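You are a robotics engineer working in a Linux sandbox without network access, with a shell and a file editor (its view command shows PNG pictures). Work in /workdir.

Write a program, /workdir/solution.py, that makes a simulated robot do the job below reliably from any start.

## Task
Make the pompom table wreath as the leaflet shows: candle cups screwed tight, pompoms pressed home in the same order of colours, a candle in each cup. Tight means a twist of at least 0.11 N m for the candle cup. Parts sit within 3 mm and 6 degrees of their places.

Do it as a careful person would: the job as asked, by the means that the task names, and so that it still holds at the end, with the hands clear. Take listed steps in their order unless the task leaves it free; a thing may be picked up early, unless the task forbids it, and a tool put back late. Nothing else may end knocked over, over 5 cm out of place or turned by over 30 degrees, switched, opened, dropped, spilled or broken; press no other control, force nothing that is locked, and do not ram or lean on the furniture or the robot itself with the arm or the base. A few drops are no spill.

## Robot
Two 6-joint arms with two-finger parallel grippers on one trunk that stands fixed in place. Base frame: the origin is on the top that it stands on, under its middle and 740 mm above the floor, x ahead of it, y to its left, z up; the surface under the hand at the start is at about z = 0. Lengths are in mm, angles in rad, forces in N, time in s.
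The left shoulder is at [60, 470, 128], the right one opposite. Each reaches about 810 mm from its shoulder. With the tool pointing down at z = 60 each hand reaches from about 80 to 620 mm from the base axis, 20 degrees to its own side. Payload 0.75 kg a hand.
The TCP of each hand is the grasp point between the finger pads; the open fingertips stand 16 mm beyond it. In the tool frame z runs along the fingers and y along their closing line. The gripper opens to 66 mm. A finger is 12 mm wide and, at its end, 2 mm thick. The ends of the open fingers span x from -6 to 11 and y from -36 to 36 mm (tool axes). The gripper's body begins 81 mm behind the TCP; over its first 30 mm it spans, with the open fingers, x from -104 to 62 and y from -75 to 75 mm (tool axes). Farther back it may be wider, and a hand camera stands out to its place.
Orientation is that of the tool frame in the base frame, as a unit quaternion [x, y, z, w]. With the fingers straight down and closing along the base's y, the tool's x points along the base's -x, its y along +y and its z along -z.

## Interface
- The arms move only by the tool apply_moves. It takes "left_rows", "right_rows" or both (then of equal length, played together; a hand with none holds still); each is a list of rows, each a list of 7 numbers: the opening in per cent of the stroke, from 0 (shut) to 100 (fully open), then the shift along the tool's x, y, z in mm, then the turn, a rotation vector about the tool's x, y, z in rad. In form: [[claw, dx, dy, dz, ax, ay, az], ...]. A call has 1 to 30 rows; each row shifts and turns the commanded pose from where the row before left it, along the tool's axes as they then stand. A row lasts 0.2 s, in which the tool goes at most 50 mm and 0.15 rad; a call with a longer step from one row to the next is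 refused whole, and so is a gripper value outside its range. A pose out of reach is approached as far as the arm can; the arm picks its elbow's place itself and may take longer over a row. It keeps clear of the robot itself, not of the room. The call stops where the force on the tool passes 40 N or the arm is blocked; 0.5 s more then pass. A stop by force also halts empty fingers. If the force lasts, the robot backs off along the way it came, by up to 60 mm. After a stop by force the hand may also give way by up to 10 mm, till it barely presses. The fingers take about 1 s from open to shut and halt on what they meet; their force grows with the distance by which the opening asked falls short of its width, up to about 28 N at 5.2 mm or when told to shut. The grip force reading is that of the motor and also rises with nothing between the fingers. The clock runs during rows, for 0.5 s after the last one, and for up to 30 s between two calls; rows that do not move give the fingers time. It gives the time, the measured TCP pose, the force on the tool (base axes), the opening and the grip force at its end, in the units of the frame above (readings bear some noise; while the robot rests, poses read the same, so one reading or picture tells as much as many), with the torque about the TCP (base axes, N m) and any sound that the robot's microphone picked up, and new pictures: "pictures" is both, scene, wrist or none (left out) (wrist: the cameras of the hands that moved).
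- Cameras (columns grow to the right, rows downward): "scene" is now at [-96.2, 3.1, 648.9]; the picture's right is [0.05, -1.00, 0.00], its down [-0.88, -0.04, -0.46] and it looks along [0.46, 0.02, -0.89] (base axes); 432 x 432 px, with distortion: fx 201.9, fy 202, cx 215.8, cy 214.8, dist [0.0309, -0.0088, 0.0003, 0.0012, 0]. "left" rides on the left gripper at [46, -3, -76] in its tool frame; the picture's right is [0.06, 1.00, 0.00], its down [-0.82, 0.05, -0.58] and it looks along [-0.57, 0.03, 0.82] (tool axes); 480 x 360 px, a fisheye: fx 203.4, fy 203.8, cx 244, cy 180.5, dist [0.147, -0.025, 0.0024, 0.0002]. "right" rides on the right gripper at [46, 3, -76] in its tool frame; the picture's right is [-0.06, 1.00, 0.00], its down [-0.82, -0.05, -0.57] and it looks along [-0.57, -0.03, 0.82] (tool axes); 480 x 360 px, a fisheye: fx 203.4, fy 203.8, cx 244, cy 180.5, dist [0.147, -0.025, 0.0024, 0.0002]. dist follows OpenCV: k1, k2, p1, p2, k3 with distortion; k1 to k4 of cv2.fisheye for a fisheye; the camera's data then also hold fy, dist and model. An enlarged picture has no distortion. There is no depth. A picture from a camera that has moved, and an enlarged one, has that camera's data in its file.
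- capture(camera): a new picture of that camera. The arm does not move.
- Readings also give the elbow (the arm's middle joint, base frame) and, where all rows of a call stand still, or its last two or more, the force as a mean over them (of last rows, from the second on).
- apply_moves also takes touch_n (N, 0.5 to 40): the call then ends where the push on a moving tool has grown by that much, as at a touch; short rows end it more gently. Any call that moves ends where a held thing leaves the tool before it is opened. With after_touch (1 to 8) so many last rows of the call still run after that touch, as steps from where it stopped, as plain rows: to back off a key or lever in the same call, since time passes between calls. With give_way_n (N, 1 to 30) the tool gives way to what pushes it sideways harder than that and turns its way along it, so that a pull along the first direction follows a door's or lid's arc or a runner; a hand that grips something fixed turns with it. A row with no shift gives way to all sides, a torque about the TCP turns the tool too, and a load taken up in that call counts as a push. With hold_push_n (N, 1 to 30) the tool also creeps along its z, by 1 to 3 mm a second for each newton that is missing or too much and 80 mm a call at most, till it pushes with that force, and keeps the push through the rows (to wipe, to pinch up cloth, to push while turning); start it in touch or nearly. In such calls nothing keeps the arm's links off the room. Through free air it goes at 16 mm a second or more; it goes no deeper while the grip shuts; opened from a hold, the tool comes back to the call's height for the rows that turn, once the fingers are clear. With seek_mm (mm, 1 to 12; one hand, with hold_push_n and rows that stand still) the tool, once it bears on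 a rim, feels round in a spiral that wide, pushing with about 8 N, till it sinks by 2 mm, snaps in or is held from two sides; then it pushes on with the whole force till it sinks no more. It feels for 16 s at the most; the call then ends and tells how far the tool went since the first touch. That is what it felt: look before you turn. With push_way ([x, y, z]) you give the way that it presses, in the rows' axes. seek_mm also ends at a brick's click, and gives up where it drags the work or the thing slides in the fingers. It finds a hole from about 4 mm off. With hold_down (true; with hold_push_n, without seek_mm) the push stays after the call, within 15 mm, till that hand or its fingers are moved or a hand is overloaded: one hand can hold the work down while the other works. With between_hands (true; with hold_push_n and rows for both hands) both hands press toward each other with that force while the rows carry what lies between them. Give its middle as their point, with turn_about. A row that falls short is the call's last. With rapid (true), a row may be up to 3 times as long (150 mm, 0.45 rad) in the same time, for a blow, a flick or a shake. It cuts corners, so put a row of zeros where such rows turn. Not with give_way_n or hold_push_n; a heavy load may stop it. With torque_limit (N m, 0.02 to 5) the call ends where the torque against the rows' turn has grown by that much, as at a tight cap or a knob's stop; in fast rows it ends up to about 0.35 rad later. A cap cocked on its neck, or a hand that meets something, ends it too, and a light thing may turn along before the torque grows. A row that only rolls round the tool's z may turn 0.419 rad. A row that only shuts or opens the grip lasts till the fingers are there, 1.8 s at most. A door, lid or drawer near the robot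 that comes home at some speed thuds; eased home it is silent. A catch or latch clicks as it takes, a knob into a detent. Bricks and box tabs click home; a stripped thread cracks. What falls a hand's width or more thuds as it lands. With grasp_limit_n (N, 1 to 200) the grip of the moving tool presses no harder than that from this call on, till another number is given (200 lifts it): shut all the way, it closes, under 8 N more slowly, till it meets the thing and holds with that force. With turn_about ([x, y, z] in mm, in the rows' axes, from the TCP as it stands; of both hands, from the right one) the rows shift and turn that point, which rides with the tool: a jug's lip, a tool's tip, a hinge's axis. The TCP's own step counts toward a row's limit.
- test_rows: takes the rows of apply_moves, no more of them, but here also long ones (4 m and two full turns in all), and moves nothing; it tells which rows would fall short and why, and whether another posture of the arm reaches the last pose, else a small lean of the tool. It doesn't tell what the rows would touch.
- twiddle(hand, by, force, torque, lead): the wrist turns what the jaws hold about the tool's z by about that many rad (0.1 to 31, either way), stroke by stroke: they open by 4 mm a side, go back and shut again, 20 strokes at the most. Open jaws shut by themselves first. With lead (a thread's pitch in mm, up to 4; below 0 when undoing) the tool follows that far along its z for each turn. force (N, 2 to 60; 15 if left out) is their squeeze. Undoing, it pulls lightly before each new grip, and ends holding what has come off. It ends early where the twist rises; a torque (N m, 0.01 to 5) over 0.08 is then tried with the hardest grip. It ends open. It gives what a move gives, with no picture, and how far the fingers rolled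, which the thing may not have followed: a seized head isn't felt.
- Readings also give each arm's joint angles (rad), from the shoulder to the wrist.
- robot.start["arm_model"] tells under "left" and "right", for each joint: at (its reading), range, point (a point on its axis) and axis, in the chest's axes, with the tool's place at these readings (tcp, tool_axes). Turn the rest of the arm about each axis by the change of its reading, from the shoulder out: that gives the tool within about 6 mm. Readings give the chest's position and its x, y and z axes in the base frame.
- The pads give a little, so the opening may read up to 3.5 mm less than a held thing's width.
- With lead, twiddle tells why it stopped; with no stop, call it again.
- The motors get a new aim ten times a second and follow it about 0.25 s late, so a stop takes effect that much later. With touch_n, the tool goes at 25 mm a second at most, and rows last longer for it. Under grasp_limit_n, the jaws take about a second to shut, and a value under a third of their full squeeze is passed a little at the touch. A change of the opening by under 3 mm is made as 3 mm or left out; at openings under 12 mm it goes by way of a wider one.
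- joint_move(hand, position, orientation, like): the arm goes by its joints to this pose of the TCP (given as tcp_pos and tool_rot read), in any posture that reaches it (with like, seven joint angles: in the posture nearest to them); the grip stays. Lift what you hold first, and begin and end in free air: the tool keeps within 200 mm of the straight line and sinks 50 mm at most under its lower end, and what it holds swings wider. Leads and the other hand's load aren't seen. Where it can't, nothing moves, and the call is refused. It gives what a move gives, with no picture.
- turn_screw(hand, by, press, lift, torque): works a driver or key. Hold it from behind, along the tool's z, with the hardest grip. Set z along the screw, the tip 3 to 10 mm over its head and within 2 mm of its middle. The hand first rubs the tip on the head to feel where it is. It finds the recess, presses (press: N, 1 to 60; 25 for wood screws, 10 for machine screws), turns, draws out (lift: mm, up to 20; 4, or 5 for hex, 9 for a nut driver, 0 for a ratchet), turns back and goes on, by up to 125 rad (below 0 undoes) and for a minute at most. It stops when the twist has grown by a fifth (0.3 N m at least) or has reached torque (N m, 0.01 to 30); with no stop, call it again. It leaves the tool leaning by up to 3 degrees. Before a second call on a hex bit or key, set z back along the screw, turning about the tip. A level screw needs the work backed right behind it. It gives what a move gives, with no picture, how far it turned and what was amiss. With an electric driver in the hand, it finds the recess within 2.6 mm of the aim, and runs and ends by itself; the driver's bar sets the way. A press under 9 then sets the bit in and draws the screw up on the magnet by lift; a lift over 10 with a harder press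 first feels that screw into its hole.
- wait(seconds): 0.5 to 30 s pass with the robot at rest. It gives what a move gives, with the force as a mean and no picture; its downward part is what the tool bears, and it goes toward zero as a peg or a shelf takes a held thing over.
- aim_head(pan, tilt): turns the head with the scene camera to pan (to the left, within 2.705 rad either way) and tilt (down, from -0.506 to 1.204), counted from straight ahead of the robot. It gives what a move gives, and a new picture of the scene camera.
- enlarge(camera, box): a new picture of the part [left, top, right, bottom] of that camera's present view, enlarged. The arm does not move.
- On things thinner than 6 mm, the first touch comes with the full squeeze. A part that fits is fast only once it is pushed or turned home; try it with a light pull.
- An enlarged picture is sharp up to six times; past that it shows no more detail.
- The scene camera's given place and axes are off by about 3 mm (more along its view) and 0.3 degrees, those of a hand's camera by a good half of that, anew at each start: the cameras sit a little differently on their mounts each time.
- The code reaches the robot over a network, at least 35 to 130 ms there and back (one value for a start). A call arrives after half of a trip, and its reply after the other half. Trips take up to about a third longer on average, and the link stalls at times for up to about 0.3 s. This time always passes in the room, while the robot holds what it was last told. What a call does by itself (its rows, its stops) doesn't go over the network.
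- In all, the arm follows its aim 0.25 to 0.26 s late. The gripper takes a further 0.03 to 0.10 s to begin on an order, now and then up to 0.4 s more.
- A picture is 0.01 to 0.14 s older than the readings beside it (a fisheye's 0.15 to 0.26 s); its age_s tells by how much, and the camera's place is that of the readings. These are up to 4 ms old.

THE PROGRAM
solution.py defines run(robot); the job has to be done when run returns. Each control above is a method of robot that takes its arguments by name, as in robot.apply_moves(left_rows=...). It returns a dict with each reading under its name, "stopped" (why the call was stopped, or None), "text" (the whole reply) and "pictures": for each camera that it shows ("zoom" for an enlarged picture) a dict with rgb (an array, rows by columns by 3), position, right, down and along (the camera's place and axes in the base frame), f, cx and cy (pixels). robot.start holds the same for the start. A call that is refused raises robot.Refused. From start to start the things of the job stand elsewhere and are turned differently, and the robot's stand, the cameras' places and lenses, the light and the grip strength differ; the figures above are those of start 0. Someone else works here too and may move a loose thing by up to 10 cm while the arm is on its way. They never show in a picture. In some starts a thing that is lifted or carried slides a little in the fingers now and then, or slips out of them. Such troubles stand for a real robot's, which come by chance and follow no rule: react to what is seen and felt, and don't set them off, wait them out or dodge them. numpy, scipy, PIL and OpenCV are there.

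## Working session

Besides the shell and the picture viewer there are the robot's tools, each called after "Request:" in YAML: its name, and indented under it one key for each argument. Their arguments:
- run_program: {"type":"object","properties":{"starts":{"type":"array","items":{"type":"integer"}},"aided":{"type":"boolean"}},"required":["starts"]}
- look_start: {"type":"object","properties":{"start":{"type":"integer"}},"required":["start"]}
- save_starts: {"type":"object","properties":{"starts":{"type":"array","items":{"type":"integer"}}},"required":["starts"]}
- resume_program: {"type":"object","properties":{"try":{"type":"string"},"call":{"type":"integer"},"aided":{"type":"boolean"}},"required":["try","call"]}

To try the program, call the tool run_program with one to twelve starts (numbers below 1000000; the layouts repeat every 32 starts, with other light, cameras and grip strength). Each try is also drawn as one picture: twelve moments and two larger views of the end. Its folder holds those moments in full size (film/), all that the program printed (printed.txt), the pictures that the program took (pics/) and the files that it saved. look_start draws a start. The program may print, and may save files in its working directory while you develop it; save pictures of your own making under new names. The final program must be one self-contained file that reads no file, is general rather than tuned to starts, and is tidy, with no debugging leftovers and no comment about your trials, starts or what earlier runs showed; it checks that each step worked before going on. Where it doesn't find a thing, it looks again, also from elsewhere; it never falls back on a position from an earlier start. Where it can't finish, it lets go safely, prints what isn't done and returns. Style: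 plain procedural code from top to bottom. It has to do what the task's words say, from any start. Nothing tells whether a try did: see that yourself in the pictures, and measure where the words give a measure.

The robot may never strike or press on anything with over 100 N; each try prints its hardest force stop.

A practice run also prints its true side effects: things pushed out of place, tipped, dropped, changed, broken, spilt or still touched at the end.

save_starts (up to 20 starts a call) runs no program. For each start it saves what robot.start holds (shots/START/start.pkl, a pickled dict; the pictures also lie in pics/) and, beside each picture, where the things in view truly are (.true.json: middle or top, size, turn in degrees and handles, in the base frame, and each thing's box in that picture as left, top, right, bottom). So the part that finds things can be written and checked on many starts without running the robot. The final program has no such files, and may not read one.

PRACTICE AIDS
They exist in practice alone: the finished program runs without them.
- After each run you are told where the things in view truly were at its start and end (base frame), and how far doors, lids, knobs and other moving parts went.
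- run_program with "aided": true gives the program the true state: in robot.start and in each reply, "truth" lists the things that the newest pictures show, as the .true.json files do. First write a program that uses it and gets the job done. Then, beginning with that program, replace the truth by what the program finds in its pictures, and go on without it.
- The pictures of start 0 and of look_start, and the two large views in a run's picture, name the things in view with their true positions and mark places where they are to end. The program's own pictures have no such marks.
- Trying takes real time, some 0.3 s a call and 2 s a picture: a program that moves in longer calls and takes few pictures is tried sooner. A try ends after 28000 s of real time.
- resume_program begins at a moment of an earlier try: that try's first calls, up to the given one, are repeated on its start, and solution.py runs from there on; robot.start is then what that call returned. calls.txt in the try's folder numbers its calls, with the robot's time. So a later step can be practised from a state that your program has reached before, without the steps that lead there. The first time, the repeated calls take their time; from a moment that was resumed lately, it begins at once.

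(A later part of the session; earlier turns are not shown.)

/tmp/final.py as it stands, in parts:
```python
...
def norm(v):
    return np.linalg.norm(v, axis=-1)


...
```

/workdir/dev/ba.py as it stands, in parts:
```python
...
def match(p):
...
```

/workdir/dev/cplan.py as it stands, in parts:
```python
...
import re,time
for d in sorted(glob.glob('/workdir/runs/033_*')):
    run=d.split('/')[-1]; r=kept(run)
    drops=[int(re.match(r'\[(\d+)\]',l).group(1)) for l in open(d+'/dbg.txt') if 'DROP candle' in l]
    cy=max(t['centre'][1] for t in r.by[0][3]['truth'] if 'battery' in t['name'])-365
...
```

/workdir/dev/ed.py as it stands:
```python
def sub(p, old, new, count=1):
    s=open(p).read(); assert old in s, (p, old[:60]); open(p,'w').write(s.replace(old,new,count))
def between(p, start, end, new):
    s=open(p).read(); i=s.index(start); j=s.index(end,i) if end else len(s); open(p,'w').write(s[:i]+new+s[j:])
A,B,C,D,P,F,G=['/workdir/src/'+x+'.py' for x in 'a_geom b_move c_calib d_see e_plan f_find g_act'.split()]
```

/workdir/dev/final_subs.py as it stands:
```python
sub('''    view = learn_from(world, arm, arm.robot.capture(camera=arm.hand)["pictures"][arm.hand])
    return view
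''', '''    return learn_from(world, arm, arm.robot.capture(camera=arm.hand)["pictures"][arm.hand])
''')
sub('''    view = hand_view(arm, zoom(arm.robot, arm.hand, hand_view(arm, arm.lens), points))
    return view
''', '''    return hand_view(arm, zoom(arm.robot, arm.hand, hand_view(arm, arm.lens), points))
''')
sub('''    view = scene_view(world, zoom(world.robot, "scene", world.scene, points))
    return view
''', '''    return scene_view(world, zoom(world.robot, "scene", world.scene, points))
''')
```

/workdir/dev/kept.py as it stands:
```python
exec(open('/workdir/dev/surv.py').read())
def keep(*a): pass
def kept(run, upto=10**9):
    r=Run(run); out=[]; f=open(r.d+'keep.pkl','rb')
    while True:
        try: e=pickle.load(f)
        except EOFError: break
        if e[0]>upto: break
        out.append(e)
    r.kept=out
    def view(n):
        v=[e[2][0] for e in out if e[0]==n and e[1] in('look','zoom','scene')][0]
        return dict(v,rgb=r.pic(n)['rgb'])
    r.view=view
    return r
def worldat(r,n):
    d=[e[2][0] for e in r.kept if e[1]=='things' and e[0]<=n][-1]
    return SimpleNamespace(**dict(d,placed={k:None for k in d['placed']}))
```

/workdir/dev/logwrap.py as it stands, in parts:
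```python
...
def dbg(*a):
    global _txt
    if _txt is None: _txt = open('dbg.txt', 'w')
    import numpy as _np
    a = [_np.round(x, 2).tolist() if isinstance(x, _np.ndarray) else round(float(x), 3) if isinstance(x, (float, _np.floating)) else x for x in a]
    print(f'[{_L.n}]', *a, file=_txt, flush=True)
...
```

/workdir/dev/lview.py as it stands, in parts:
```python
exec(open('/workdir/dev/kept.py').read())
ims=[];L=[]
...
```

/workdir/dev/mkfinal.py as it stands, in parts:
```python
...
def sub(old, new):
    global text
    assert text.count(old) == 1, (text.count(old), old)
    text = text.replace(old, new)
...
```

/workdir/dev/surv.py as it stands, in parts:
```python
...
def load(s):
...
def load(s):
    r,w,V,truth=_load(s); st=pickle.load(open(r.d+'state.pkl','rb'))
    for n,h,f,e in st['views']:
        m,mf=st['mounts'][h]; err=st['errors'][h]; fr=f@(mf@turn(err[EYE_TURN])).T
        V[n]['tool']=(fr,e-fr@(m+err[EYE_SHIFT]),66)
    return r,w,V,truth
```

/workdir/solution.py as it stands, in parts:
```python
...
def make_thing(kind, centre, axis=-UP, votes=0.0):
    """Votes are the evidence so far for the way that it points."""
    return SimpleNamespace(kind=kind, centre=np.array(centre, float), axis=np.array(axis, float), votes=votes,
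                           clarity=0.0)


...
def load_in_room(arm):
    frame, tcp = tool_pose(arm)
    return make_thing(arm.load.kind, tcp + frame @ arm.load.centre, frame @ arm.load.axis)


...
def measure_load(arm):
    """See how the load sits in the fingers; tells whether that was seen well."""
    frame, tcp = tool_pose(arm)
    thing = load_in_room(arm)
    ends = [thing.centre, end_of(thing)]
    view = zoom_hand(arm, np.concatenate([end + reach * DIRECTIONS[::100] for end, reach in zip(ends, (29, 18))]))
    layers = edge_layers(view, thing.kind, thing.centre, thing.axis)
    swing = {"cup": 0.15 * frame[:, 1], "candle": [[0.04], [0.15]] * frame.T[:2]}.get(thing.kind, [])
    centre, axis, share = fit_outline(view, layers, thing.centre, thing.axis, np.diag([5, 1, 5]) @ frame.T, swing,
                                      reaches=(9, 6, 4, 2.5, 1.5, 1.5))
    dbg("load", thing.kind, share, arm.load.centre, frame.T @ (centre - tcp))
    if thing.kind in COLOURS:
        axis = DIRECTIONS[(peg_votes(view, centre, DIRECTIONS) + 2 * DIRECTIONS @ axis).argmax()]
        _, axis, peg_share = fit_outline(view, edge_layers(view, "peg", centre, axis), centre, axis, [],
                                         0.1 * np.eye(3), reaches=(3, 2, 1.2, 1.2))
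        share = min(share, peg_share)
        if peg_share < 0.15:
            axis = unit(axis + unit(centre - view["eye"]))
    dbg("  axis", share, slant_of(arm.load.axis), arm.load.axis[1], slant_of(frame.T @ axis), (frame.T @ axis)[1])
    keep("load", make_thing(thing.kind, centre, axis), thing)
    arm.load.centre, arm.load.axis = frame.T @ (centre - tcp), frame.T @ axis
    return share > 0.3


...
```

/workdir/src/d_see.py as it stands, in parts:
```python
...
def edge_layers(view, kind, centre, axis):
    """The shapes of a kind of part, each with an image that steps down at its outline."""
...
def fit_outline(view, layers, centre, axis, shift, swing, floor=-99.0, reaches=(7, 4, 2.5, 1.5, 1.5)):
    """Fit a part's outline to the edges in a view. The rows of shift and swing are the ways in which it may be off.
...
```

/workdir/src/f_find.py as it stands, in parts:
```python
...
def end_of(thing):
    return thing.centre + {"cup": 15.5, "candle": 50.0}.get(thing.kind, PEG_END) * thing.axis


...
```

View /workdir/v/m.png

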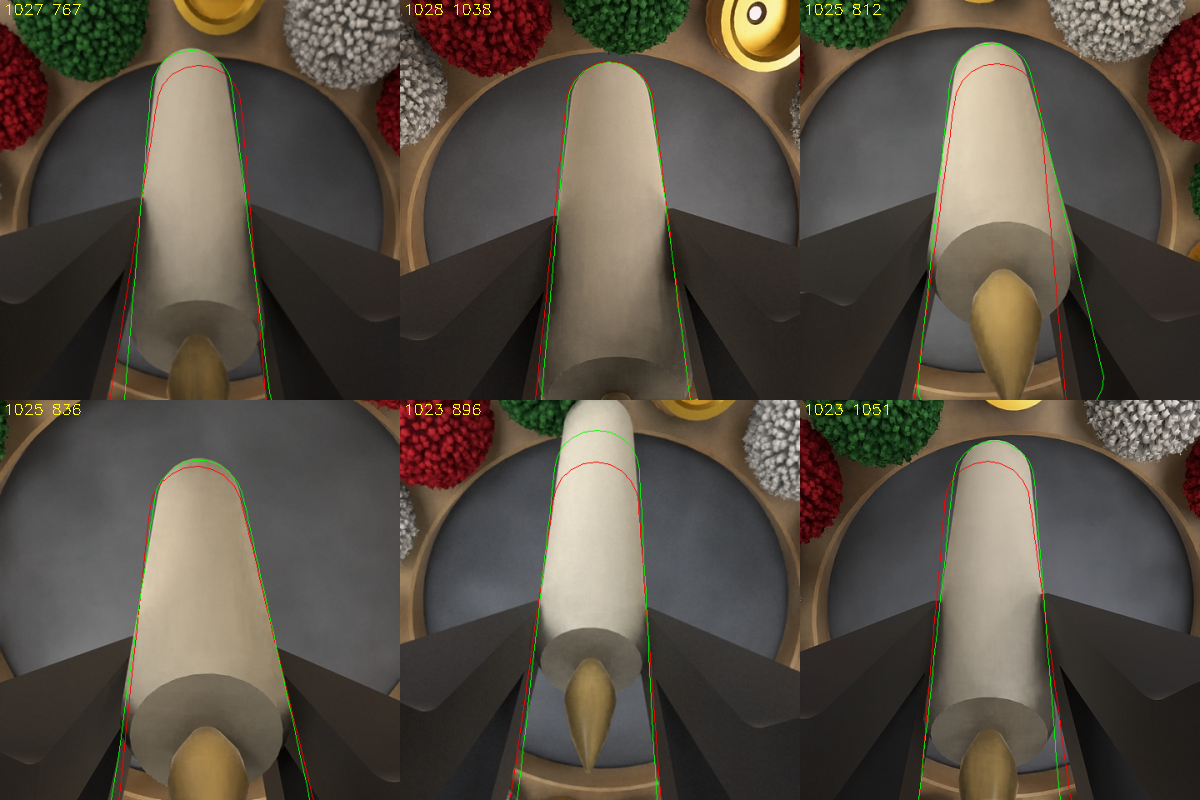

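```bash
cd /workdir && cat > dev/lfit.py <<'E'
exec(open('/workdir/dev/kept.py').read())
import re,os
if not os.path.exists('/tmp/lf.pkl'):
    D_=[]
    for d in sorted(glob.glob('/workdir/runs/034_*')+glob.glob('/workdir/runs/033_*')):
        r=kept(d.split('/')[-1]); last=None
        for l in open(d+'/dbg.txt'):
            m=re.match(r'\[(\d+)\] load candle',l)
            if m: last=int(m[1])
            if 'DROP' in l or 'TROUBLE' in l: last=None
            m=re.search(r'mouth.*can\(([-\d.]+),([-\d.]+),([-\d.]+).*TRUE\(([-\d]+),([-\d]+),([-\d]+)',l)
            if m and last:
                fit,prior=[e[2] for e in r.kept if e[0]==last and e[1]=='load'][0]
                D_.append((d[-4:],last,r.view(last),fit,prior,float(m[6])-12.5-float(m[3])))
    pickle.dump(D_,open('/tmp/lf.pkl','wb'))
D_=pickle.load(open('/tmp/lf.pkl','rb'))
def variant(view,thing,along,reaches,starts=(0,)):
    frame=view['tool'][0]; best=None
    for s in starts:
        c=thing.centre+s*thing.axis
        layers=edge_layers(view,'candle',c,thing.axis)
        out=fit_outline(view,layers,c,thing.axis,np.r_[np.diag([5,1,5])@frame.T,[along*thing.axis]],[[0.04],[0.15]]*frame.T[:2],reaches=reaches)
        if best is None or out[2]>best[2]+0.02: best=out
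    return best
R=(9,6,4,2.5,1.5,1.5)
for name,kw in dict(old=dict(along=0,reaches=R),a12=dict(along=12,reaches=R),a30=dict(along=30,reaches=R),a30r=dict(along=30,reaches=(14,12,9,6,4,2.5,1.5,1.5,1.5))).items():
    e=[];side=[]
    for run,n,view,fit,prior,d in D_:
        c,a,s=variant(view,prior,**kw); de=c+50*a-end_of(fit)
        e.append(d+de@fit.axis); side.append(norm(de-(de@fit.axis)*fit.axis))
    e=np.array(e); side=np.array(side); big=np.array([abs(x[5])>4 for x in D_])
    print(name,len(e),'normal mean %.2f sd %.2f max %.1f side max %.1f mean %.2f'%(e[~big].mean(),e[~big].std(),abs(e[~big]).max(),side[~big].max(),side[~big].mean()),'big',e[big].round().tolist())
E
timeout 400 python dev/lfit.py
```

```text
old 118 normal mean -0.87 sd 1.07 max 3.4 side max 0.0 mean 0.00 big [-15.0, -10.0, -5.0, -38.0, -30.0, -22.0, -16.0, -11.0, -6.0, -19.0, -14.0, -10.0, -17.0, -11.0, -6.0, -9.0, -5.0]
a12 118 normal mean -1.27 sd 1.34 max 3.5 side max 0.9 mean 0.27 big [-8.0, -7.0, -4.0, -19.0, -29.0, -12.0, -2.0, -7.0, -4.0, -1.0, -1.0, -5.0, -10.0, -7.0, -5.0, -5.0, -3.0]
a30 118 normal mean -1.29 sd 1.39 max 3.8 side max 1.1 mean 0.30 big [-2.0, -6.0, -3.0, -19.0, -27.0, -10.0, -2.0, -7.0, -4.0, -1.0, -1.0, -4.0, -2.0, -6.0, -5.0, -3.0, -1.0]
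a30r 118 normal mean -1.33 sd 1.41 max 3.8 side max 1.1 mean 0.32 big [-2.0, -6.0, -4.0, -19.0, -26.0, -3.0, -2.0, -6.0, -4.0, 13.0, 11.0, -3.0, -2.0, -6.0, -5.0, -3.0, -1.0]
```

```bash
cd /workdir && cat > /tmp/e.py <<'E'
exec(open('/workdir/dev/ed.py').read())
sub(F,'''    """See how the load sits in the fingers; tells whether that was seen well."""
''','''    """See how the load sits in the fingers, where a candle may have slid far; tells whether that was seen well."""
''')
sub(F,'''    centre, axis, share = fit_outline(view, layers, thing.centre, thing.axis, np.diag([5, 1, 5]) @ frame.T, swing,
                                      reaches=(9, 6, 4, 2.5, 1.5, 1.5))
''','''    shift, reaches = np.diag([5, 1, 5]) @ frame.T, (9, 6, 4, 2.5, 1.5, 1.5)
    if thing.kind == "candle":
        centre, axis, _ = fit_outline(view, layers, thing.centre, thing.axis, np.r_[shift, [30 * thing.axis]], swing,
                                      reaches=reaches)
        if norm(centre - thing.centre) > 7:
            thing.centre, thing.axis = centre, axis
    centre, axis, share = fit_outline(view, layers, thing.centre, thing.axis, shift, swing, reaches=reaches)
''')
E
python /tmp/e.py && cat >> dev/lfit.py <<'E'
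e=[];ch=[]
for run,n,view,fit,prior,d in D_:
    c,a,s=variant(view,prior,30,R); t=prior; ch.append(norm(c-prior.centre)>7)
    if ch[-1]: t=make_thing('candle',c,a)
    c,a,s=variant(view,t,0,R); e.append(d+(c+50*a-end_of(fit))@fit.axis)
e=np.array(e); ch=np.array(ch)
print('two stage normal',e[~big].mean().round(2),e[~big].std().round(2),abs(e[~big]).max(),'changed',ch[~big].sum(),e[~big&ch].round(1),'big',e[big].round().tolist())
E
python dev/lfit.py | tail -1; python dev/mkfinal.py; cp solution.py final_v5.py; rm -rf src_old11; cp -r src src_old11; python -m pyflakes solution.py 2>&1 | head; grep -n "dbg\|keep(\|dev_\|open(" solution.py; sed -n 1,30p solution.py
```

```text
two stage normal -0.87 1.07 3.4000000000000057 changed 0 [] big [-2.0, -5.0, -5.0, -18.0, -27.0, -3.0, -1.0, -6.0, -6.0, 11.0, 9.0, -4.0, -2.0, -6.0, -6.0, -3.0, -1.0]
attrs never read set()
2221 lines; longer than 120: 0 max 120
python3.13: No module named pyflakes
"""Makes the pompom table wreath: cups, then green, red and silver pompoms, then candles.

The scene camera finds the kit's board and the loose parts. Each arm learns its own errors from the holes in the wood,
as its hand camera sees them. Every part is then looked at from close by, gripped, measured in the fingers, felt into
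its place and fastened. After any trouble the hands back off and everything is found anew.
Lengths are in mm, angles in rad, forces in N.
"""
from types import SimpleNamespace

import cv2
import numpy as np
from scipy.linalg import block_diag
from scipy.spatial.transform import Rotation

UP = np.array([0.0, 0.0, 1.0])
SIDE = {"left": 1.0, "right": -1.0}

# The arm: link lengths and joint ranges (waist, shoulder, elbow, forearm, pitch, roll).
UPPER_ARM = np.array([60.0, 0.0, 300.0])
FOREARM = 300.0
HAND = 200.0
Q_LOW = np.array([-3.05, -1.81, 0.035, -3.05, -1.83, -3.05])
Q_HIGH = np.array([3.05, 1.22, 3.10, 3.05, 2.19, 3.05])
STRAIGHT_ELBOW = np.arctan2(UPPER_ARM[0], UPPER_ARM[2])
LIFT = np.array([0.0, 1.0, 0.0, 0.0, 0.0, 0.0])
STROKE = 66.0


def unit(v):
    v = np.asarray(v, float)
```

```bash
cd /workdir && cat > /tmp/e.py <<'E'
exec(open('/workdir/dev/ed.py').read())
between(F,'''    if thing.kind == "candle":
        centre, axis, _ = fit_outline(view, layers, thing.centre, thing.axis, np.r_[shift''','''    dbg("load", thing.kind''','''    centre, axis, share = fit_outline(view, layers, thing.centre, thing.axis, shift, swing, reaches=reaches)
    if thing.kind == "candle":
        slid = fit_outline(view, layers, thing.centre, thing.axis, [*shift, 30 * thing.axis], swing, reaches=reaches)
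        if norm(slid[0] - thing.centre) > 7:
            centre, axis, share = slid
''')
E
python /tmp/e.py && python dev/mkfinal.py && cp solution.py final_v5.py && rm -rf src_old11 && cp -r src src_old11 && grep -n -A24 "^def measure_load" solution.py && cat > /tmp/t.py <<'E'
import sys,pickle,numpy as np
sys.path.insert(0,'/workdir')
import solution as s
from types import SimpleNamespace
e=[]
for run,n,view,fit,prior,d in pickle.load(open('/tmp/lf.pkl','rb')):
    frame,tcp,_=view['tool']
    s.tool_pose=lambda arm:(frame,tcp); s.zoom_hand=lambda arm,p:view
    arm=SimpleNamespace(load=s.make_thing('candle',frame.T@(prior.centre-tcp),frame.T@prior.axis))
    ok=s.measure_load(arm); t=s.load_in_room(arm)
    e.append((round(d+(s.end_of(t)-s.end_of(fit))@fit.axis),round(d),bool(ok)))
print([x for x in e if x[0]!=x[1] or not x[2]])
E
python /tmp/t.py
```

```text
attrs never read set()
2220 lines; longer than 120: 0 max 120
1647:def measure_load(arm):
1648-    """See how the load sits in the fingers, where a candle may have slid far; tells whether that was seen well."""
1649-    frame, tcp = tool_pose(arm)
1650-    thing = load_in_room(arm)
1651-    ends = [thing.centre, end_of(thing)]
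1652-    view = zoom_hand(arm, np.concatenate([end + reach * DIRECTIONS[::100] for end, reach in zip(ends, (29, 18))]))
1653-    layers = edge_layers(view, thing.kind, thing.centre, thing.axis)
1654-    swing = {"cup": 0.15 * frame[:, 1], "candle": [[0.04], [0.15]] * frame.T[:2]}.get(thing.kind, [])
1655-    shift, reaches = np.diag([5, 1, 5]) @ frame.T, (9, 6, 4, 2.5, 1.5, 1.5)
1656-    centre, axis, share = fit_outline(view, layers, thing.centre, thing.axis, shift, swing, reaches=reaches)
1657-    if thing.kind == "candle":
1658-        slid = fit_outline(view, layers, thing.centre, thing.axis, [*shift, 30 * thing.axis], swing, reaches=reaches)
1659-        if norm(slid[0] - thing.centre) > 7:
1660-            centre, axis, share = slid
1661-    if thing.kind in COLOURS:
1662-        axis = DIRECTIONS[(peg_votes(view, centre, DIRECTIONS) + 2 * DIRECTIONS @ axis).argmax()]
1663-        _, axis, peg_share = fit_outline(view, edge_layers(view, "peg", centre, axis), centre, axis, [],
1664-                                         0.1 * np.eye(3), reaches=(3, 2, 1.2, 1.2))
1665-        share = min(share, peg_share)
1666-        if peg_share < 0.15:
1667-            axis = unit(axis + unit(centre - view["eye"]))
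1668-    arm.load.centre, arm.load.axis = frame.T @ (centre - tcp), frame.T @ axis
1669-    return share > 0.3
1670-
1671-
[(-2, -15, True), (-6, -10, True), (-3, -2, True), (-3, -2, True), (-1, 0, True), (-1, -2, True), (-1, 0, True), (1, 0, True), (-19, -38, True), (-27, -30, True), (-10, -22, True), (-2, -16, True), (-7, -11, True), (-1, -19, True), (-1, -14, True), (-4, -10, True), (-2, -17, True), (-6, -11, True), (-3, -9, True), (-1, -5, True)]
```

Request:
run_program:
  starts: [2031,2032,2033,2034,2035,2036,2037,2038,2039,2040,2041,2042]
  aided: false

```text
start 2031: the program ran to its end; ended at 1544 s after 980 calls; force stops 0; side effects: none; picture: runs/035_start2031/film.png
truly, at the start (base frame, mm): battery candle middle [294.0, 435.0, 72.0], turned -90.0 degrees; battery candle middle [394.0, 435.0, 72.0], turned -90.0 degrees; battery candle middle [294.0, -295.0, 72.0], turned -90.0 degrees; battery candle middle [394.0, -295.0, 72.0], turned -90.0 degrees; candle cup middle [221.0, 470.0, 25.0], turned -113.0 degrees; candle cup middle [504.0, 275.0, 25.0], turned -90.0 degrees; candle cup middle [509.0, -117.0, 25.0], turned 8.0 degrees; candle cup middle [513.0, -256.0, 25.0], turned 89.0 degrees; wreath pompom middle [297.0, 502.0, 30.0], turned 77.0 degrees; wreath pompom middle [309.0, -351.0, 30.0], turned -136.0 degrees; wreath pompom middle [269.0, 275.0, 42.0], turned -90.0 degrees; wreath pompom middle [344.0, -135.0, 42.0], turned -90.0 degrees; wreath pompom middle [419.0, 275.0, 42.0], turned -90.0 degrees; wreath pompom middle [464.0, -383.0, 19.0], turned -32.0 degrees; wreath pompom middle [498.0, 365.0, 30.0], turned 10.0 degrees; wreath pompom middle [269.0, -135.0, 42.0], turned -90.0 degrees
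truly, at the end (base frame, mm): battery candle middle [299.0, 149.0, 105.0], turned -14.0 degrees; battery candle middle [463.0, 119.0, 105.0], turned -108.0 degrees; battery candle middle [433.0, -45.0, 105.0], turned -79.0 degrees; battery candle middle [269.0, -15.0, 105.0], turned -35.0 degrees; candle cup middle [299.0, 149.0, 47.0], turned 66.0 degrees; candle cup middle [463.0, 119.0, 47.0], turned -122.0 degrees; candle cup middle [433.0, -45.0, 47.0], turned 31.0 degrees; candle cup middle [269.0, -15.0, 47.0], turned 118.0 degrees; wreath pompom middle [267.0, 116.0, 46.0], turned -22.0 degrees; wreath pompom middle [465.0, -12.0, 46.0], turned -173.0 degrees; wreath pompom middle [430.0, 151.0, 46.0], turned -69.0 degrees; wreath pompom middle [302.0, -47.0, 46.0], turned -94.0 degrees; wreath pompom middle [387.0, 168.0, 46.0], turned -16.0 degrees; wreath pompom middle [482.0, 31.0, 46.0], turned -167.0 degrees; wreath pompom middle [250.0, 73.0, 46.0], turned -176.0 degrees; wreath pompom middle [345.0, -64.0, 46.0], turned -64.0 degrees
Taking stock again: stopped in row 4 (left hand): the held thing left the tool; the commanded pose is now the measured one
Taking stock again: stopped in row 6 (left hand): the held thing left the tool; the commanded pose is now the measured one
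Taking stock again: the place for the cup part isn't where it was
Taking stock again: the place for the red part isn't where it was
The wreath is done.

start 2032: the program ran to its end; ended at 1436 s after 849 calls; force stops 0; side effects: none; picture: runs/035_start2032/film.png
truly, at the start (base frame, mm): battery candle middle [294.0, 385.0, 72.0], turned -90.0 degrees; battery candle middle [394.0, 385.0, 72.0], turned -90.0 degrees; battery candle middle [294.0, -345.0, 72.0], turned -90.0 degrees; battery candle middle [394.0, -345.0, 72.0], turned -90.0 degrees; candle cup middle [488.0, 339.0, 25.0], turned -12.0 degrees; candle cup middle [485.0, 195.0, 25.0], turned -180.0 degrees; candle cup middle [484.0, -180.0, 25.0], turned 122.0 degrees; candle cup middle [540.0, -256.0, 25.0], turned 61.0 degrees; wreath pompom middle [221.0, 419.0, 30.0], turned 56.0 degrees; wreath pompom middle [269.0, -260.0, 42.0], turned -90.0 degrees; wreath pompom middle [246.0, 212.0, 42.0], turned 120.0 degrees; wreath pompom middle [344.0, -185.0, 42.0], turned -90.0 degrees; wreath pompom middle [419.0, 225.0, 42.0], turned -90.0 degrees; wreath pompom middle [330.0, -401.0, 30.0], turned 80.0 degrees; wreath pompom middle [308.0, 451.0, 30.0], turned -65.0 degrees; wreath pompom middle [214.0, -161.0, 30.0], turned 117.0 degrees
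truly, at the end (base frame, mm): battery candle middle [297.0, 105.0, 105.0], turned -83.0 degrees; battery candle middle [464.0, 105.0, 105.0], turned -100.0 degrees; battery candle middle [464.0, -62.0, 105.0], turned -120.0 degrees; battery candle middle [297.0, -62.0, 105.0], turned -45.0 degrees; candle cup middle [297.0, 105.0, 47.0], turned -57.0 degrees; candle cup middle [464.0, 105.0, 47.0], turned -180.0 degrees; candle cup middle [464.0, -62.0, 47.0], turned 144.0 degrees; candle cup middle [297.0, -62.0, 47.0], turned 99.0 degrees; wreath pompom middle [490.0, -24.0, 46.0], turned -117.0 degrees; wreath pompom middle [335.0, -87.0, 46.0], turned -85.0 degrees; wreath pompom middle [426.0, 131.0, 46.0], turned 118.0 degrees; wreath pompom middle [272.0, 67.0, 46.0], turned -83.0 degrees; wreath pompom middle [263.0, 22.0, 46.0], turned 148.0 degrees; wreath pompom middle [380.0, -96.0, 46.0], turned 132.0 degrees; wreath pompom middle [381.0, 140.0, 46.0], turned 136.0 degrees; wreath pompom middle [499.0, 22.0, 46.0], turned -156.0 degrees
The wreath is done.

start 2033: the program ran to its end; ended at 1530 s after 954 calls; force stops 0; side effects: none; picture: runs/035_start2033/film.png
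truly, at the start (base frame, mm): battery candle middle [294.0, 385.0, 72.0], turned -90.0 degrees; battery candle middle [394.0, 385.0, 72.0], turned -90.0 degrees; battery candle middle [294.0, -345.0, 72.0], turned -90.0 degrees; battery candle middle [394.0, -345.0, 72.0], turned -90.0 degrees; candle cup middle [495.0, 334.0, 25.0], turned -103.0 degrees; candle cup middle [492.0, 237.0, 25.0], turned 42.0 degrees; candle cup middle [504.0, -185.0, 25.0], turned -90.0 degrees; wreath pompom middle [527.0, 365.0, 31.0], turned -85.0 degrees; wreath pompom middle [319.0, -298.0, 35.0], turned 81.0 degrees; wreath pompom middle [159.0, 171.0, 22.0], turned 173.0 degrees; wreath pompom middle [344.0, -185.0, 42.0], turned -90.0 degrees; wreath pompom middle [419.0, 225.0, 42.0], turned -90.0 degrees; wreath pompom middle [504.0, -279.0, 31.0], turned -14.0 degrees; wreath pompom middle [446.0, 439.0, 31.0], turned 122.0 degrees; wreath pompom middle [269.0, -185.0, 42.0], turned -90.0 degrees; wreath pompom middle [266.0, -396.0, 30.0], turned 137.0 degrees
truly, at the end (base frame, mm): battery candle middle [296.0, 103.0, 105.0], turned -83.0 degrees; battery candle middle [463.0, 103.0, 105.0], turned -105.0 degrees; battery candle middle [463.0, -64.0, 105.0], turned -107.0 degrees; battery candle middle [296.0, -64.0, 105.0], turned -42.0 degrees; candle cup middle [297.0, 103.0, 47.0], turned -144.0 degrees; candle cup middle [463.0, 102.0, 47.0], turned 37.0 degrees; candle cup middle [296.0, -64.0, 47.0], turned -58.0 degrees; candle cup middle [463.0, -64.0, 47.0], turned -148.0 degrees; wreath pompom middle [425.0, 128.0, 46.0], turned 92.0 degrees; wreath pompom middle [489.0, -26.0, 46.0], turned 16.0 degrees; wreath pompom middle [271.0, 65.0, 46.0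], turned 84.0 degrees; wreath pompom middle [334.0, -90.0, 46.0], turned -72.0 degrees; wreath pompom middle [380.0, 137.0, 46.0], turned -18.0 degrees; wreath pompom middle [262.0, 19.0, 46.0], turned 177.0 degrees; wreath pompom middle [498.0, 19.0, 46.0], turned 47.0 degrees; wreath pompom middle [379.0, -99.0, 46.0], turned -99.0 degrees
Taking stock again: the place for the cup part isn't where it was
Taking stock again: the green part didn't go home
Taking stock again: stopped in row 5 (left hand): the held thing left the tool; the commanded pose is now the measured one
The wreath is done.

start 2034: the program ran to its end; ended at 775 s after 508 calls; force stops 0; side effects: none; picture: runs/035_start2034/film.png
truly, at the start (base frame, mm): battery candle middle [294.0, 385.0, 72.0], turned -90.0 degrees; battery candle middle [394.0, 385.0, 72.0], turned -90.0 degrees; battery candle middle [294.0, -345.0, 72.0], turned -90.0 degrees; battery candle middle [394.0, -345.0, 72.0], turned -90.0 degrees; candle cup middle [533.0, 298.0, 25.0], turned 93.0 degrees; candle cup middle [482.0, 226.0, 25.0], turned 123.0 degrees; candle cup middle [522.0, -190.0, 25.0], turned 103.0 degrees; candle cup middle [530.0, -367.0, 25.0], turned -126.0 degrees; wreath pompom middle [237.0, 380.0, 30.0], turned -86.0 degrees; wreath pompom middle [428.0, -391.0, 30.0], turned -53.0 degrees; wreath pompom middle [269.0, 225.0, 42.0], turned -90.0 degrees; wreath pompom middle [344.0, -185.0, 42.0], turned -90.0 degrees; wreath pompom middle [419.0, 225.0, 42.0], turned -90.0 degrees; wreath pompom middle [419.0, -260.0, 42.0], turned -90.0 degrees; wreath pompom middle [419.0, 300.0, 42.0], turned -90.0 degrees; wreath pompom middle [269.0, -185.0, 42.0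], turned -90.0 degrees
truly, at the end (base frame, mm): battery candle middle [294.0, 385.0, 72.0], turned -90.0 degrees; battery candle middle [394.0, 385.0, 72.0], turned -90.0 degrees; battery candle middle [294.0, -345.0, 72.0], turned -90.0 degrees; battery candle middle [394.0, -345.0, 72.0], turned -90.0 degrees; candle cup middle [298.0, 103.0, 47.0], turned -143.0 degrees; candle cup middle [465.0, 105.0, 47.0], turned 124.0 degrees; candle cup middle [300.0, -64.0, 47.0], turned 133.0 degrees; candle cup middle [467.0, -61.0, 47.0], turned -105.0 degrees; wreath pompom middle [116.0, 293.0, 18.0], turned 152.0 degrees; wreath pompom middle [430.0, -403.0, 31.0], turned -82.0 degrees; wreath pompom middle [426.0, 130.0, 46.0], turned 0.0 degrees; wreath pompom middle [344.0, -185.0, 42.0], turned -90.0 degrees; wreath pompom middle [419.0, 225.0, 42.0], turned -90.0 degrees; wreath pompom middle [419.0, -260.0, 42.0], turned -90.0 degrees; wreath pompom middle [419.0, 300.0, 42.0], turned -90.0 degrees; wreath pompom middle [269.0, -185.0, 42.0], turned -90.0 degrees
Taking stock again: the green part isn't where it was seen
Not done: green at place 7, green at place 11, green at place 15, red at place 12, red at place 4, red at place 8, red at place 0, silver at place 1, silver at place 5, silver at place 9, silver at place 13, candle at place 2, candle at place 6, candle at place 10, candle at place 14

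start 2035: the program ran to its end; ended at 1396 s after 866 calls; force stops 0; side effects: none; picture: runs/035_start2035/film.png
truly, at the start (base frame, mm): battery candle middle [294.0, 385.0, 72.0], turned -90.0 degrees; battery candle middle [394.0, 385.0, 72.0], turned -90.0 degrees; battery candle middle [294.0, -345.0, 72.0], turned -90.0 degrees; battery candle middle [394.0, -345.0, 72.0], turned -90.0 degrees; candle cup middle [463.0, 447.0, 25.0], turned -134.0 degrees; candle cup middle [491.0, 240.0, 25.0], turned -104.0 degrees; candle cup middle [526.0, -158.0, 25.0], turned -91.0 degrees; wreath pompom middle [488.0, 319.0, 30.0], turned -13.0 degrees; wreath pompom middle [473.0, -327.0, 30.0], turned 49.0 degrees; wreath pompom middle [269.0, 225.0, 42.0], turned -90.0 degrees; wreath pompom middle [344.0, -185.0, 42.0], turned -90.0 degrees; wreath pompom middle [419.0, 225.0, 42.0], turned -90.0 degrees; wreath pompom middle [276.0, -409.0, 30.0], turned 133.0 degrees; wreath pompom middle [357.0, 487.0, 27.0], turned -161.0 degrees; wreath pompom middle [226.0, -175.0, 30.0], turned 24.0 degrees; wreath pompom middle [238.0, -313.0, 30.0], turned 9.0 degrees
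truly, at the end (base frame, mm): battery candle middle [300.0, 103.0, 105.0], turned -173.0 degrees; battery candle middle [467.0, 102.0, 105.0], turned -113.0 degrees; battery candle middle [466.0, -65.0, 105.0], turned -111.0 degrees; battery candle middle [299.0, -64.0, 105.0], turned -43.0 degrees; candle cup middle [300.0, 103.0, 47.0], turned 175.0 degrees; candle cup middle [467.0, 103.0, 47.0], turned -103.0 degrees; candle cup middle [299.0, -64.0, 47.0], turned -61.0 degrees; candle cup middle [466.0, -64.0, 47.0], turned -8.0 degrees; wreath pompom middle [274.0, 65.0, 46.0], turned 180.0 degrees; wreath pompom middle [492.0, -26.0, 46.0], turned -144.0 degrees; wreath pompom middle [428.0, 128.0, 46.0], turned -92.0 degrees; wreath pompom middle [338.0, -90.0, 46.0], turned -89.0 degrees; wreath pompom middle [383.0, 137.0, 46.0], turned -106.0 degrees; wreath pompom middle [265.0, 20.0, 46.0], turned -93.0 degrees; wreath pompom middle [501.0, 19.0, 46.0], turned -14.0 degrees; wreath pompom middle [383.0, -99.0, 46.0], turned 134.0 degrees
Taking stock again: the grip missed the cup part
The wreath is done.

start 2036: the program ran to its end; ended at 1295 s after 800 calls; force stops 0; side effects: none; picture: runs/035_start2036/film.png
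truly, at the start (base frame, mm): battery candle middle [294.0, 385.0, 72.0], turned -90.0 degrees; battery candle middle [394.0, 385.0, 72.0], turned -90.0 degrees; battery candle middle [294.0, -345.0, 72.0], turned -90.0 degrees; battery candle middle [394.0, -345.0, 72.0], turned -90.0 degrees; candle cup middle [504.0, 310.0, 25.0], turned -90.0 degrees; candle cup middle [500.0, 206.0, 25.0], turned 8.0 degrees; candle cup middle [479.0, -180.0, 25.0], turned -143.0 degrees; candle cup middle [539.0, -253.0, 25.0], turned -78.0 degrees; wreath pompom middle [237.0, 333.0, 34.0], turned 179.0 degrees; wreath pompom middle [473.0, -270.0, 31.0], turned 106.0 degrees; wreath pompom middle [216.0, 233.0, 31.0], turned 59.0 degrees; wreath pompom middle [332.0, -144.0, 34.0], turned 102.0 degrees; wreath pompom middle [419.0, 225.0, 42.0], turned -90.0 degrees; wreath pompom middle [230.0, -317.0, 31.0], turned 146.0 degrees; wreath pompom middle [417.0, 334.0, 33.0], turned 167.0 degrees; wreath pompom middle [269.0, -185.0, 42.0], turned -90.0 degrees
truly, at the end (base frame, mm): battery candle middle [299.0, 104.0, 105.0], turned -75.0 degrees; battery candle middle [466.0, 103.0, 105.0], turned -100.0 degrees; battery candle middle [465.0, -64.0, 105.0], turned 20.0 degrees; battery candle middle [298.0, -62.0, 105.0], turned -43.0 degrees; candle cup middle [466.0, 103.0, 47.0], turned -151.0 degrees; candle cup middle [299.0, 104.0, 47.0], turned -14.0 degrees; candle cup middle [465.0, -64.0, 47.0], turned -121.0 degrees; candle cup middle [298.0, -63.0, 47.0], turned -41.0 degrees; wreath pompom middle [273.0, 66.0, 46.0], turned 82.0 degrees; wreath pompom middle [490.0, -26.0, 46.0], turned 177.0 degrees; wreath pompom middle [428.0, 129.0, 46.0], turned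 129.0 degrees; wreath pompom middle [336.0, -88.0, 46.0], turned -98.0 degrees; wreath pompom middle [383.0, 138.0, 46.0], turned -107.0 degrees; wreath pompom middle [264.0, 21.0, 46.0], turned -165.0 degrees; wreath pompom middle [500.0, 19.0, 46.0], turned 75.0 degrees; wreath pompom middle [381.0, -98.0, 46.0], turned -57.0 degrees
The wreath is done.

start 2037: the program ran to its end; ended at 1317 s after 779 calls; force stops 0; side effects: none; picture: runs/035_start2037/film.png
truly, at the start (base frame, mm): battery candle middle [294.0, 385.0, 72.0], turned -90.0 degrees; battery candle middle [394.0, 385.0, 72.0], turned -90.0 degrees; battery candle middle [294.0, -345.0, 72.0], turned -90.0 degrees; battery candle middle [394.0, -345.0, 72.0], turned -90.0 degrees; candle cup middle [486.0, 373.0, 25.0], turned -88.0 degrees; candle cup middle [504.0, 225.0, 25.0], turned -90.0 degrees; candle cup middle [476.0, -194.0, 25.0], turned -25.0 degrees; candle cup middle [500.0, -363.0, 25.0], turned 114.0 degrees; wreath pompom middle [217.0, 282.0, 30.0], turned -152.0 degrees; wreath pompom middle [269.0, -260.0, 42.0], turned -90.0 degrees; wreath pompom middle [269.0, 225.0, 42.0], turned -90.0 degrees; wreath pompom middle [344.0, -185.0, 42.0], turned -90.0 degrees; wreath pompom middle [419.0, 225.0, 42.0], turned -90.0 degrees; wreath pompom middle [409.0, -403.0, 30.0], turned 141.0 degrees; wreath pompom middle [459.0, 434.0, 30.0], turned -140.0 degrees; wreath pompom middle [269.0, -185.0, 42.0], turned -90.0 degrees
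truly, at the end (base frame, mm): battery candle middle [299.0, 105.0, 105.0], turned -166.0 degrees; battery candle middle [465.0, 104.0, 105.0], turned -105.0 degrees; battery candle middle [465.0, -63.0, 105.0], turned 38.0 degrees; battery candle middle [298.0, -62.0, 105.0], turned -53.0 degrees; candle cup middle [465.0, 104.0, 47.0], turned -99.0 degrees; candle cup middle [299.0, 105.0, 47.0], turned -123.0 degrees; candle cup middle [465.0, -63.0, 47.0], turned 2.0 degrees; candle cup middle [298.0, -62.0, 47.0], turned 163.0 degrees; wreath pompom middle [427.0, 130.0, 46.0], turned 111.0 degrees; wreath pompom middle [491.0, -25.0, 46.0], turned -9.0 degrees; wreath pompom middle [273.0, 66.0, 46.0], turned 158.0 degrees; wreath pompom middle [336.0, -88.0, 46.0], turned -85.0 degrees; wreath pompom middle [382.0, 139.0, 46.0], turned -106.0 degrees; wreath pompom middle [500.0, 20.0, 46.0], turned 117.0 degrees; wreath pompom middle [264.0, 21.0, 46.0], turned 37.0 degrees; wreath pompom middle [381.0, -97.0, 46.0], turned -53.0 degrees
The wreath is done.

start 2038: the program ran to its end; ended at 1266 s after 808 calls; force stops 0; side effects: none; picture: runs/035_start2038/film.png
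truly, at the start (base frame, mm): battery candle middle [294.0, 385.0, 72.0], turned -90.0 degrees; battery candle middle [394.0, 385.0, 72.0], turned -90.0 degrees; battery candle middle [294.0, -345.0, 72.0], turned -90.0 degrees; battery candle middle [394.0, -345.0, 72.0], turned -90.0 degrees; candle cup middle [348.0, 453.0, 25.0], turned 177.0 degrees; candle cup middle [504.0, 225.0, 25.0], turned -90.0 degrees; candle cup middle [515.0, -182.0, 25.0], turned 132.0 degrees; candle cup middle [552.0, -322.0, 25.0], turned -92.0 degrees; wreath pompom middle [344.0, 300.0, 42.0], turned -90.0 degrees; wreath pompom middle [269.0, -260.0, 42.0], turned -90.0 degrees; wreath pompom middle [230.0, 227.0, 30.0], turned 18.0 degrees; wreath pompom middle [344.0, -185.0, 42.0], turned -90.0 degrees; wreath pompom middle [419.0, 225.0, 42.0], turned -90.0 degrees; wreath pompom middle [317.0, -390.0, 30.0], turned 85.0 degrees; wreath pompom middle [207.0, 406.0, 31.0], turned 143.0 degrees; wreath pompom middle [269.0, -185.0, 42.0], turned -90.0 degrees
truly, at the end (base frame, mm): battery candle middle [300.0, 105.0, 105.0], turned -82.0 degrees; battery candle middle [467.0, 102.0, 105.0], turned -107.0 degrees; battery candle middle [464.0, -65.0, 105.0], turned 28.0 degrees; battery candle middle [297.0, -62.0, 105.0], turned -42.0 degrees; candle cup middle [300.0, 105.0, 47.0], turned 100.0 degrees; candle cup middle [467.0, 102.0, 47.0], turned -96.0 degrees; candle cup middle [464.0, -65.0, 47.0], turned 177.0 degrees; candle cup middle [297.0, -62.0, 47.0], turned -47.0 degrees; wreath pompom middle [429.0, 128.0, 46.0], turned -152.0 degrees; wreath pompom middle [490.0, -27.0, 46.0], turned -25.0 degrees; wreath pompom middle [274.0, 67.0, 46.0], turned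 119.0 degrees; wreath pompom middle [335.0, -88.0, 46.0], turned -98.0 degrees; wreath pompom middle [384.0, 138.0, 46.0], turned -12.0 degrees; wreath pompom middle [264.0, 22.0, 46.0], turned -131.0 degrees; wreath pompom middle [500.0, 18.0, 46.0], turned 44.0 degrees; wreath pompom middle [380.0, -98.0, 46.0], turned -103.0 degrees
Taking stock again: the arm finds no way to a pose
The wreath is done.

start 2039: the program ran to its end; ended at 1539 s after 958 calls; force stops 0; side effects: none; picture: runs/035_start2039/film.png
truly, at the start (base frame, mm): battery candle middle [294.0, 385.0, 72.0], turned -90.0 degrees; battery candle middle [394.0, 385.0, 72.0], turned -90.0 degrees; battery candle middle [294.0, -345.0, 72.0], turned -90.0 degrees; battery candle middle [394.0, -345.0, 72.0], turned -90.0 degrees; candle cup middle [526.0, 294.0, 25.0], turned -101.0 degrees; candle cup middle [507.0, 194.0, 25.0], turned -97.0 degrees; candle cup middle [504.0, -185.0, 25.0], turned -90.0 degrees; candle cup middle [498.0, -236.0, 25.0], turned 63.0 degrees; wreath pompom middle [349.0, 335.0, 39.0], turned -97.0 degrees; wreath pompom middle [241.0, -373.0, 31.0], turned 82.0 degrees; wreath pompom middle [118.0, 261.0, 18.0], turned -58.0 degrees; wreath pompom middle [344.0, -185.0, 42.0], turned -90.0 degrees; wreath pompom middle [419.0, 225.0, 42.0], turned -90.0 degrees; wreath pompom middle [419.0, -260.0, 42.0], turned -90.0 degrees; wreath pompom middle [281.0, 438.0, 31.0], turned 28.0 degrees; wreath pompom middle [226.0, -172.0, 30.0], turned -78.0 degrees
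truly, at the end (base frame, mm): battery candle middle [296.0, 100.0, 105.0], turned -90.0 degrees; battery candle middle [463.0, 102.0, 105.0], turned -107.0 degrees; battery candle middle [464.0, -65.0, 105.0], turned 46.0 degrees; battery candle middle [297.0, -67.0, 105.0], turned -52.0 degrees; candle cup middle [296.0, 101.0, 47.0], turned 4.0 degrees; candle cup middle [463.0, 102.0, 47.0], turned -89.0 degrees; candle cup middle [464.0, -65.0, 47.0], turned -79.0 degrees; candle cup middle [297.0, -66.0, 47.0], turned 100.0 degrees; wreath pompom middle [271.0, 62.0, 46.0], turned -131.0 degrees; wreath pompom middle [489.0, -27.0, 46.0], turned -135.0 degrees; wreath pompom middle [424.0, 127.0, 46.0], turned 90.0 degrees; wreath pompom middle [336.0, -92.0, 46.0], turned -81.0 degrees; wreath pompom middle [379.0, 136.0, 46.0], turned -19.0 degrees; wreath pompom middle [381.0, -100.0, 46.0], turned -45.0 degrees; wreath pompom middle [498.0, 19.0, 46.0], turned 89.0 degrees; wreath pompom middle [262.0, 17.0, 46.0], turned -86.0 degrees
Taking stock again: the green part didn't go home
Taking stock again: stopped in row 6 (left hand): the held thing left the tool; the commanded pose is now the measured one
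The wreath is done.

start 2040: the program ran to its end; ended at 1536 s after 950 calls; force stops 0; side effects: none; picture: runs/035_start2040/film.png
truly, at the start (base frame, mm): battery candle middle [294.0, 385.0, 72.0], turned -90.0 degrees; battery candle middle [394.0, 385.0, 72.0], turned -90.0 degrees; battery candle middle [294.0, -345.0, 72.0], turned -90.0 degrees; battery candle middle [394.0, -345.0, 72.0], turned -90.0 degrees; candle cup middle [522.0, 418.0, 25.0], turned -22.0 degrees; candle cup middle [504.0, 225.0, 25.0], turned -90.0 degrees; candle cup middle [472.0, -187.0, 25.0], turned 6.0 degrees; candle cup middle [513.0, -352.0, 25.0], turned -132.0 degrees; wreath pompom middle [229.0, 417.0, 30.0], turned 20.0 degrees; wreath pompom middle [235.0, -377.0, 30.0], turned -27.0 degrees; wreath pompom middle [269.0, 225.0, 42.0], turned -90.0 degrees; wreath pompom middle [344.0, -185.0, 42.0], turned -90.0 degrees; wreath pompom middle [419.0, 225.0, 42.0], turned -90.0 degrees; wreath pompom middle [453.0, -376.0, 30.0], turned -118.0 degrees; wreath pompom middle [531.0, 310.0, 30.0], turned 115.0 degrees; wreath pompom middle [269.0, -185.0, 42.0], turned -90.0 degrees
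truly, at the end (base frame, mm): battery candle middle [297.0, 103.0, 105.0], turned -83.0 degrees; battery candle middle [464.0, 102.0, 105.0], turned -109.0 degrees; battery candle middle [463.0, -65.0, 105.0], turned -113.0 degrees; battery candle middle [296.0, -64.0, 105.0], turned -42.0 degrees; candle cup middle [297.0, 104.0, 47.0], turned -76.0 degrees; candle cup middle [464.0, 102.0, 47.0], turned -87.0 degrees; candle cup middle [463.0, -65.0, 47.0], turned 20.0 degrees; candle cup middle [296.0, -63.0, 47.0], turned -87.0 degrees; wreath pompom middle [272.0, 65.0, 46.0], turned -53.0 degrees; wreath pompom middle [489.0, -26.0, 46.0], turned -156.0 degrees; wreath pompom middle [426.0, 128.0, 46.0], turned -102.0 degrees; wreath pompom middle [334.0, -89.0, 46.0], turned -78.0 degrees; wreath pompom middle [381.0, 137.0, 46.0], turned -110.0 degrees; wreath pompom middle [262.0, 20.0, 46.0], turned -86.0 degrees; wreath pompom middle [498.0, 19.0, 46.0], turned 22.0 degrees; wreath pompom middle [380.0, -98.0, 46.0], turned -55.0 degrees
Taking stock again: the red part didn't go home
The wreath is done.

start 2041: the program ran to its end; ended at 1830 s after 1114 calls; force stops 0; side effects: none; picture: runs/035_start2041/film.png
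truly, at the start (base frame, mm): battery candle middle [294.0, 385.0, 72.0], turned -90.0 degrees; battery candle middle [394.0, 385.0, 72.0], turned -90.0 degrees; battery candle middle [294.0, -345.0, 72.0], turned -90.0 degrees; battery candle middle [394.0, -345.0, 72.0], turned -90.0 degrees; candle cup middle [541.0, 295.0, 25.0], turned 137.0 degrees; candle cup middle [504.0, 225.0, 25.0], turned -90.0 degrees; candle cup middle [489.0, -190.0, 25.0], turned 133.0 degrees; candle cup middle [563.0, -337.0, 25.0], turned -27.0 degrees; wreath pompom middle [507.0, 289.0, 36.0], turned -19.0 degrees; wreath pompom middle [269.0, -260.0, 42.0], turned -90.0 degrees; wreath pompom middle [231.0, 230.0, 30.0], turned -21.0 degrees; wreath pompom middle [344.0, -185.0, 42.0], turned -90.0 degrees; wreath pompom middle [419.0, 225.0, 42.0], turned -90.0 degrees; wreath pompom middle [485.0, -325.0, 31.0], turned 72.0 degrees; wreath pompom middle [219.0, 340.0, 31.0], turned 149.0 degrees; wreath pompom middle [72.0, -170.0, 18.0], turned 61.0 degrees
truly, at the end (base frame, mm): battery candle middle [302.0, 101.0, 105.0], turned -166.0 degrees; battery candle middle [468.0, 98.0, 105.0], turned -106.0 degrees; battery candle middle [466.0, -69.0, 105.0], turned 37.0 degrees; battery candle middle [299.0, -67.0, 105.0], turned -52.0 degrees; candle cup middle [466.0, -69.0, 47.0], turned -48.0 degrees; candle cup middle [468.0, 98.0, 47.0], turned -91.0 degrees; candle cup middle [302.0, 100.0, 47.0], turned -137.0 degrees; candle cup middle [299.0, -66.0, 47.0], turned 27.0 degrees; wreath pompom middle [431.0, 124.0, 46.0], turned -38.0 degrees; wreath pompom middle [492.0, -31.0, 46.0], turned -16.0 degrees; wreath pompom middle [275.0, 63.0, 46.0], turned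 35.0 degrees; wreath pompom middle [337.0, -93.0, 46.0], turned -102.0 degrees; wreath pompom middle [386.0, 134.0, 46.0], turned -32.0 degrees; wreath pompom middle [502.0, 14.0, 46.0], turned 129.0 degrees; wreath pompom middle [266.0, 18.0, 46.0], turned 39.0 degrees; wreath pompom middle [382.0, -102.0, 46.0], turned -44.0 degrees
Taking stock again: the place for the cup part isn't where it was
Taking stock again: stopped in row 14 (right hand): the held thing left the tool; the commanded pose is now the measured one
Taking stock again: the silver part didn't go home
The wreath is done.

start 2042: the program ran to its end; ended at 1366 s after 854 calls; force stops 0; side effects: none; picture: runs/035_start2042/film.png
truly, at the start (base frame, mm): battery candle middle [294.0, 385.0, 72.0], turned -90.0 degrees; battery candle middle [394.0, 385.0, 72.0], turned -90.0 degrees; battery candle middle [294.0, -345.0, 72.0], turned -90.0 degrees; battery candle middle [394.0, -345.0, 72.0], turned -90.0 degrees; candle cup middle [530.0, 324.0, 25.0], turned 142.0 degrees; candle cup middle [504.0, 225.0, 25.0], turned -90.0 degrees; candle cup middle [504.0, -185.0, 25.0], turned -90.0 degrees; candle cup middle [559.0, -235.0, 25.0], turned -90.0 degrees; wreath pompom middle [386.0, 434.0, 31.0], turned -100.0 degrees; wreath pompom middle [235.0, -287.0, 30.0], turned 180.0 degrees; wreath pompom middle [209.0, 228.0, 31.0], turned 123.0 degrees; wreath pompom middle [344.0, -185.0, 42.0], turned -90.0 degrees; wreath pompom middle [419.0, 225.0, 42.0], turned -90.0 degrees; wreath pompom middle [419.0, -260.0, 42.0], turned -90.0 degrees; wreath pompom middle [479.0, 422.0, 31.0], turned -98.0 degrees; wreath pompom middle [269.0, -185.0, 42.0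], turned -90.0 degrees
truly, at the end (base frame, mm): battery candle middle [301.0, 103.0, 105.0], turned -158.0 degrees; battery candle middle [467.0, 100.0, 105.0], turned -107.0 degrees; battery candle middle [464.0, -67.0, 105.0], turned -106.0 degrees; battery candle middle [297.0, -63.0, 105.0], turned -41.0 degrees; candle cup middle [301.0, 104.0, 47.0], turned -107.0 degrees; candle cup middle [468.0, 100.0, 47.0], turned -99.0 degrees; candle cup middle [297.0, -63.0, 47.0], turned -60.0 degrees; candle cup middle [464.0, -67.0, 47.0], turned -67.0 degrees; wreath pompom middle [430.0, 126.0, 46.0], turned -133.0 degrees; wreath pompom middle [490.0, -29.0, 46.0], turned 142.0 degrees; wreath pompom middle [274.0, 66.0, 46.0], turned -6.0 degrees; wreath pompom middle [335.0, -90.0, 46.0], turned -117.0 degrees; wreath pompom middle [385.0, 136.0, 46.0], turned -110.0 degrees; wreath pompom middle [264.0, 21.0, 46.0], turned 72.0 degrees; wreath pompom middle [500.0, 16.0, 46.0], turned 78.0 degrees; wreath pompom middle [380.0, -100.0, 46.0], turned -100.0 degrees
Taking stock again: stopped in row 17 (right hand): the held thing left the tool; the commanded pose is now the measured one
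Taking stock again: the arm finds no way to a pose
The wreath is done.
```

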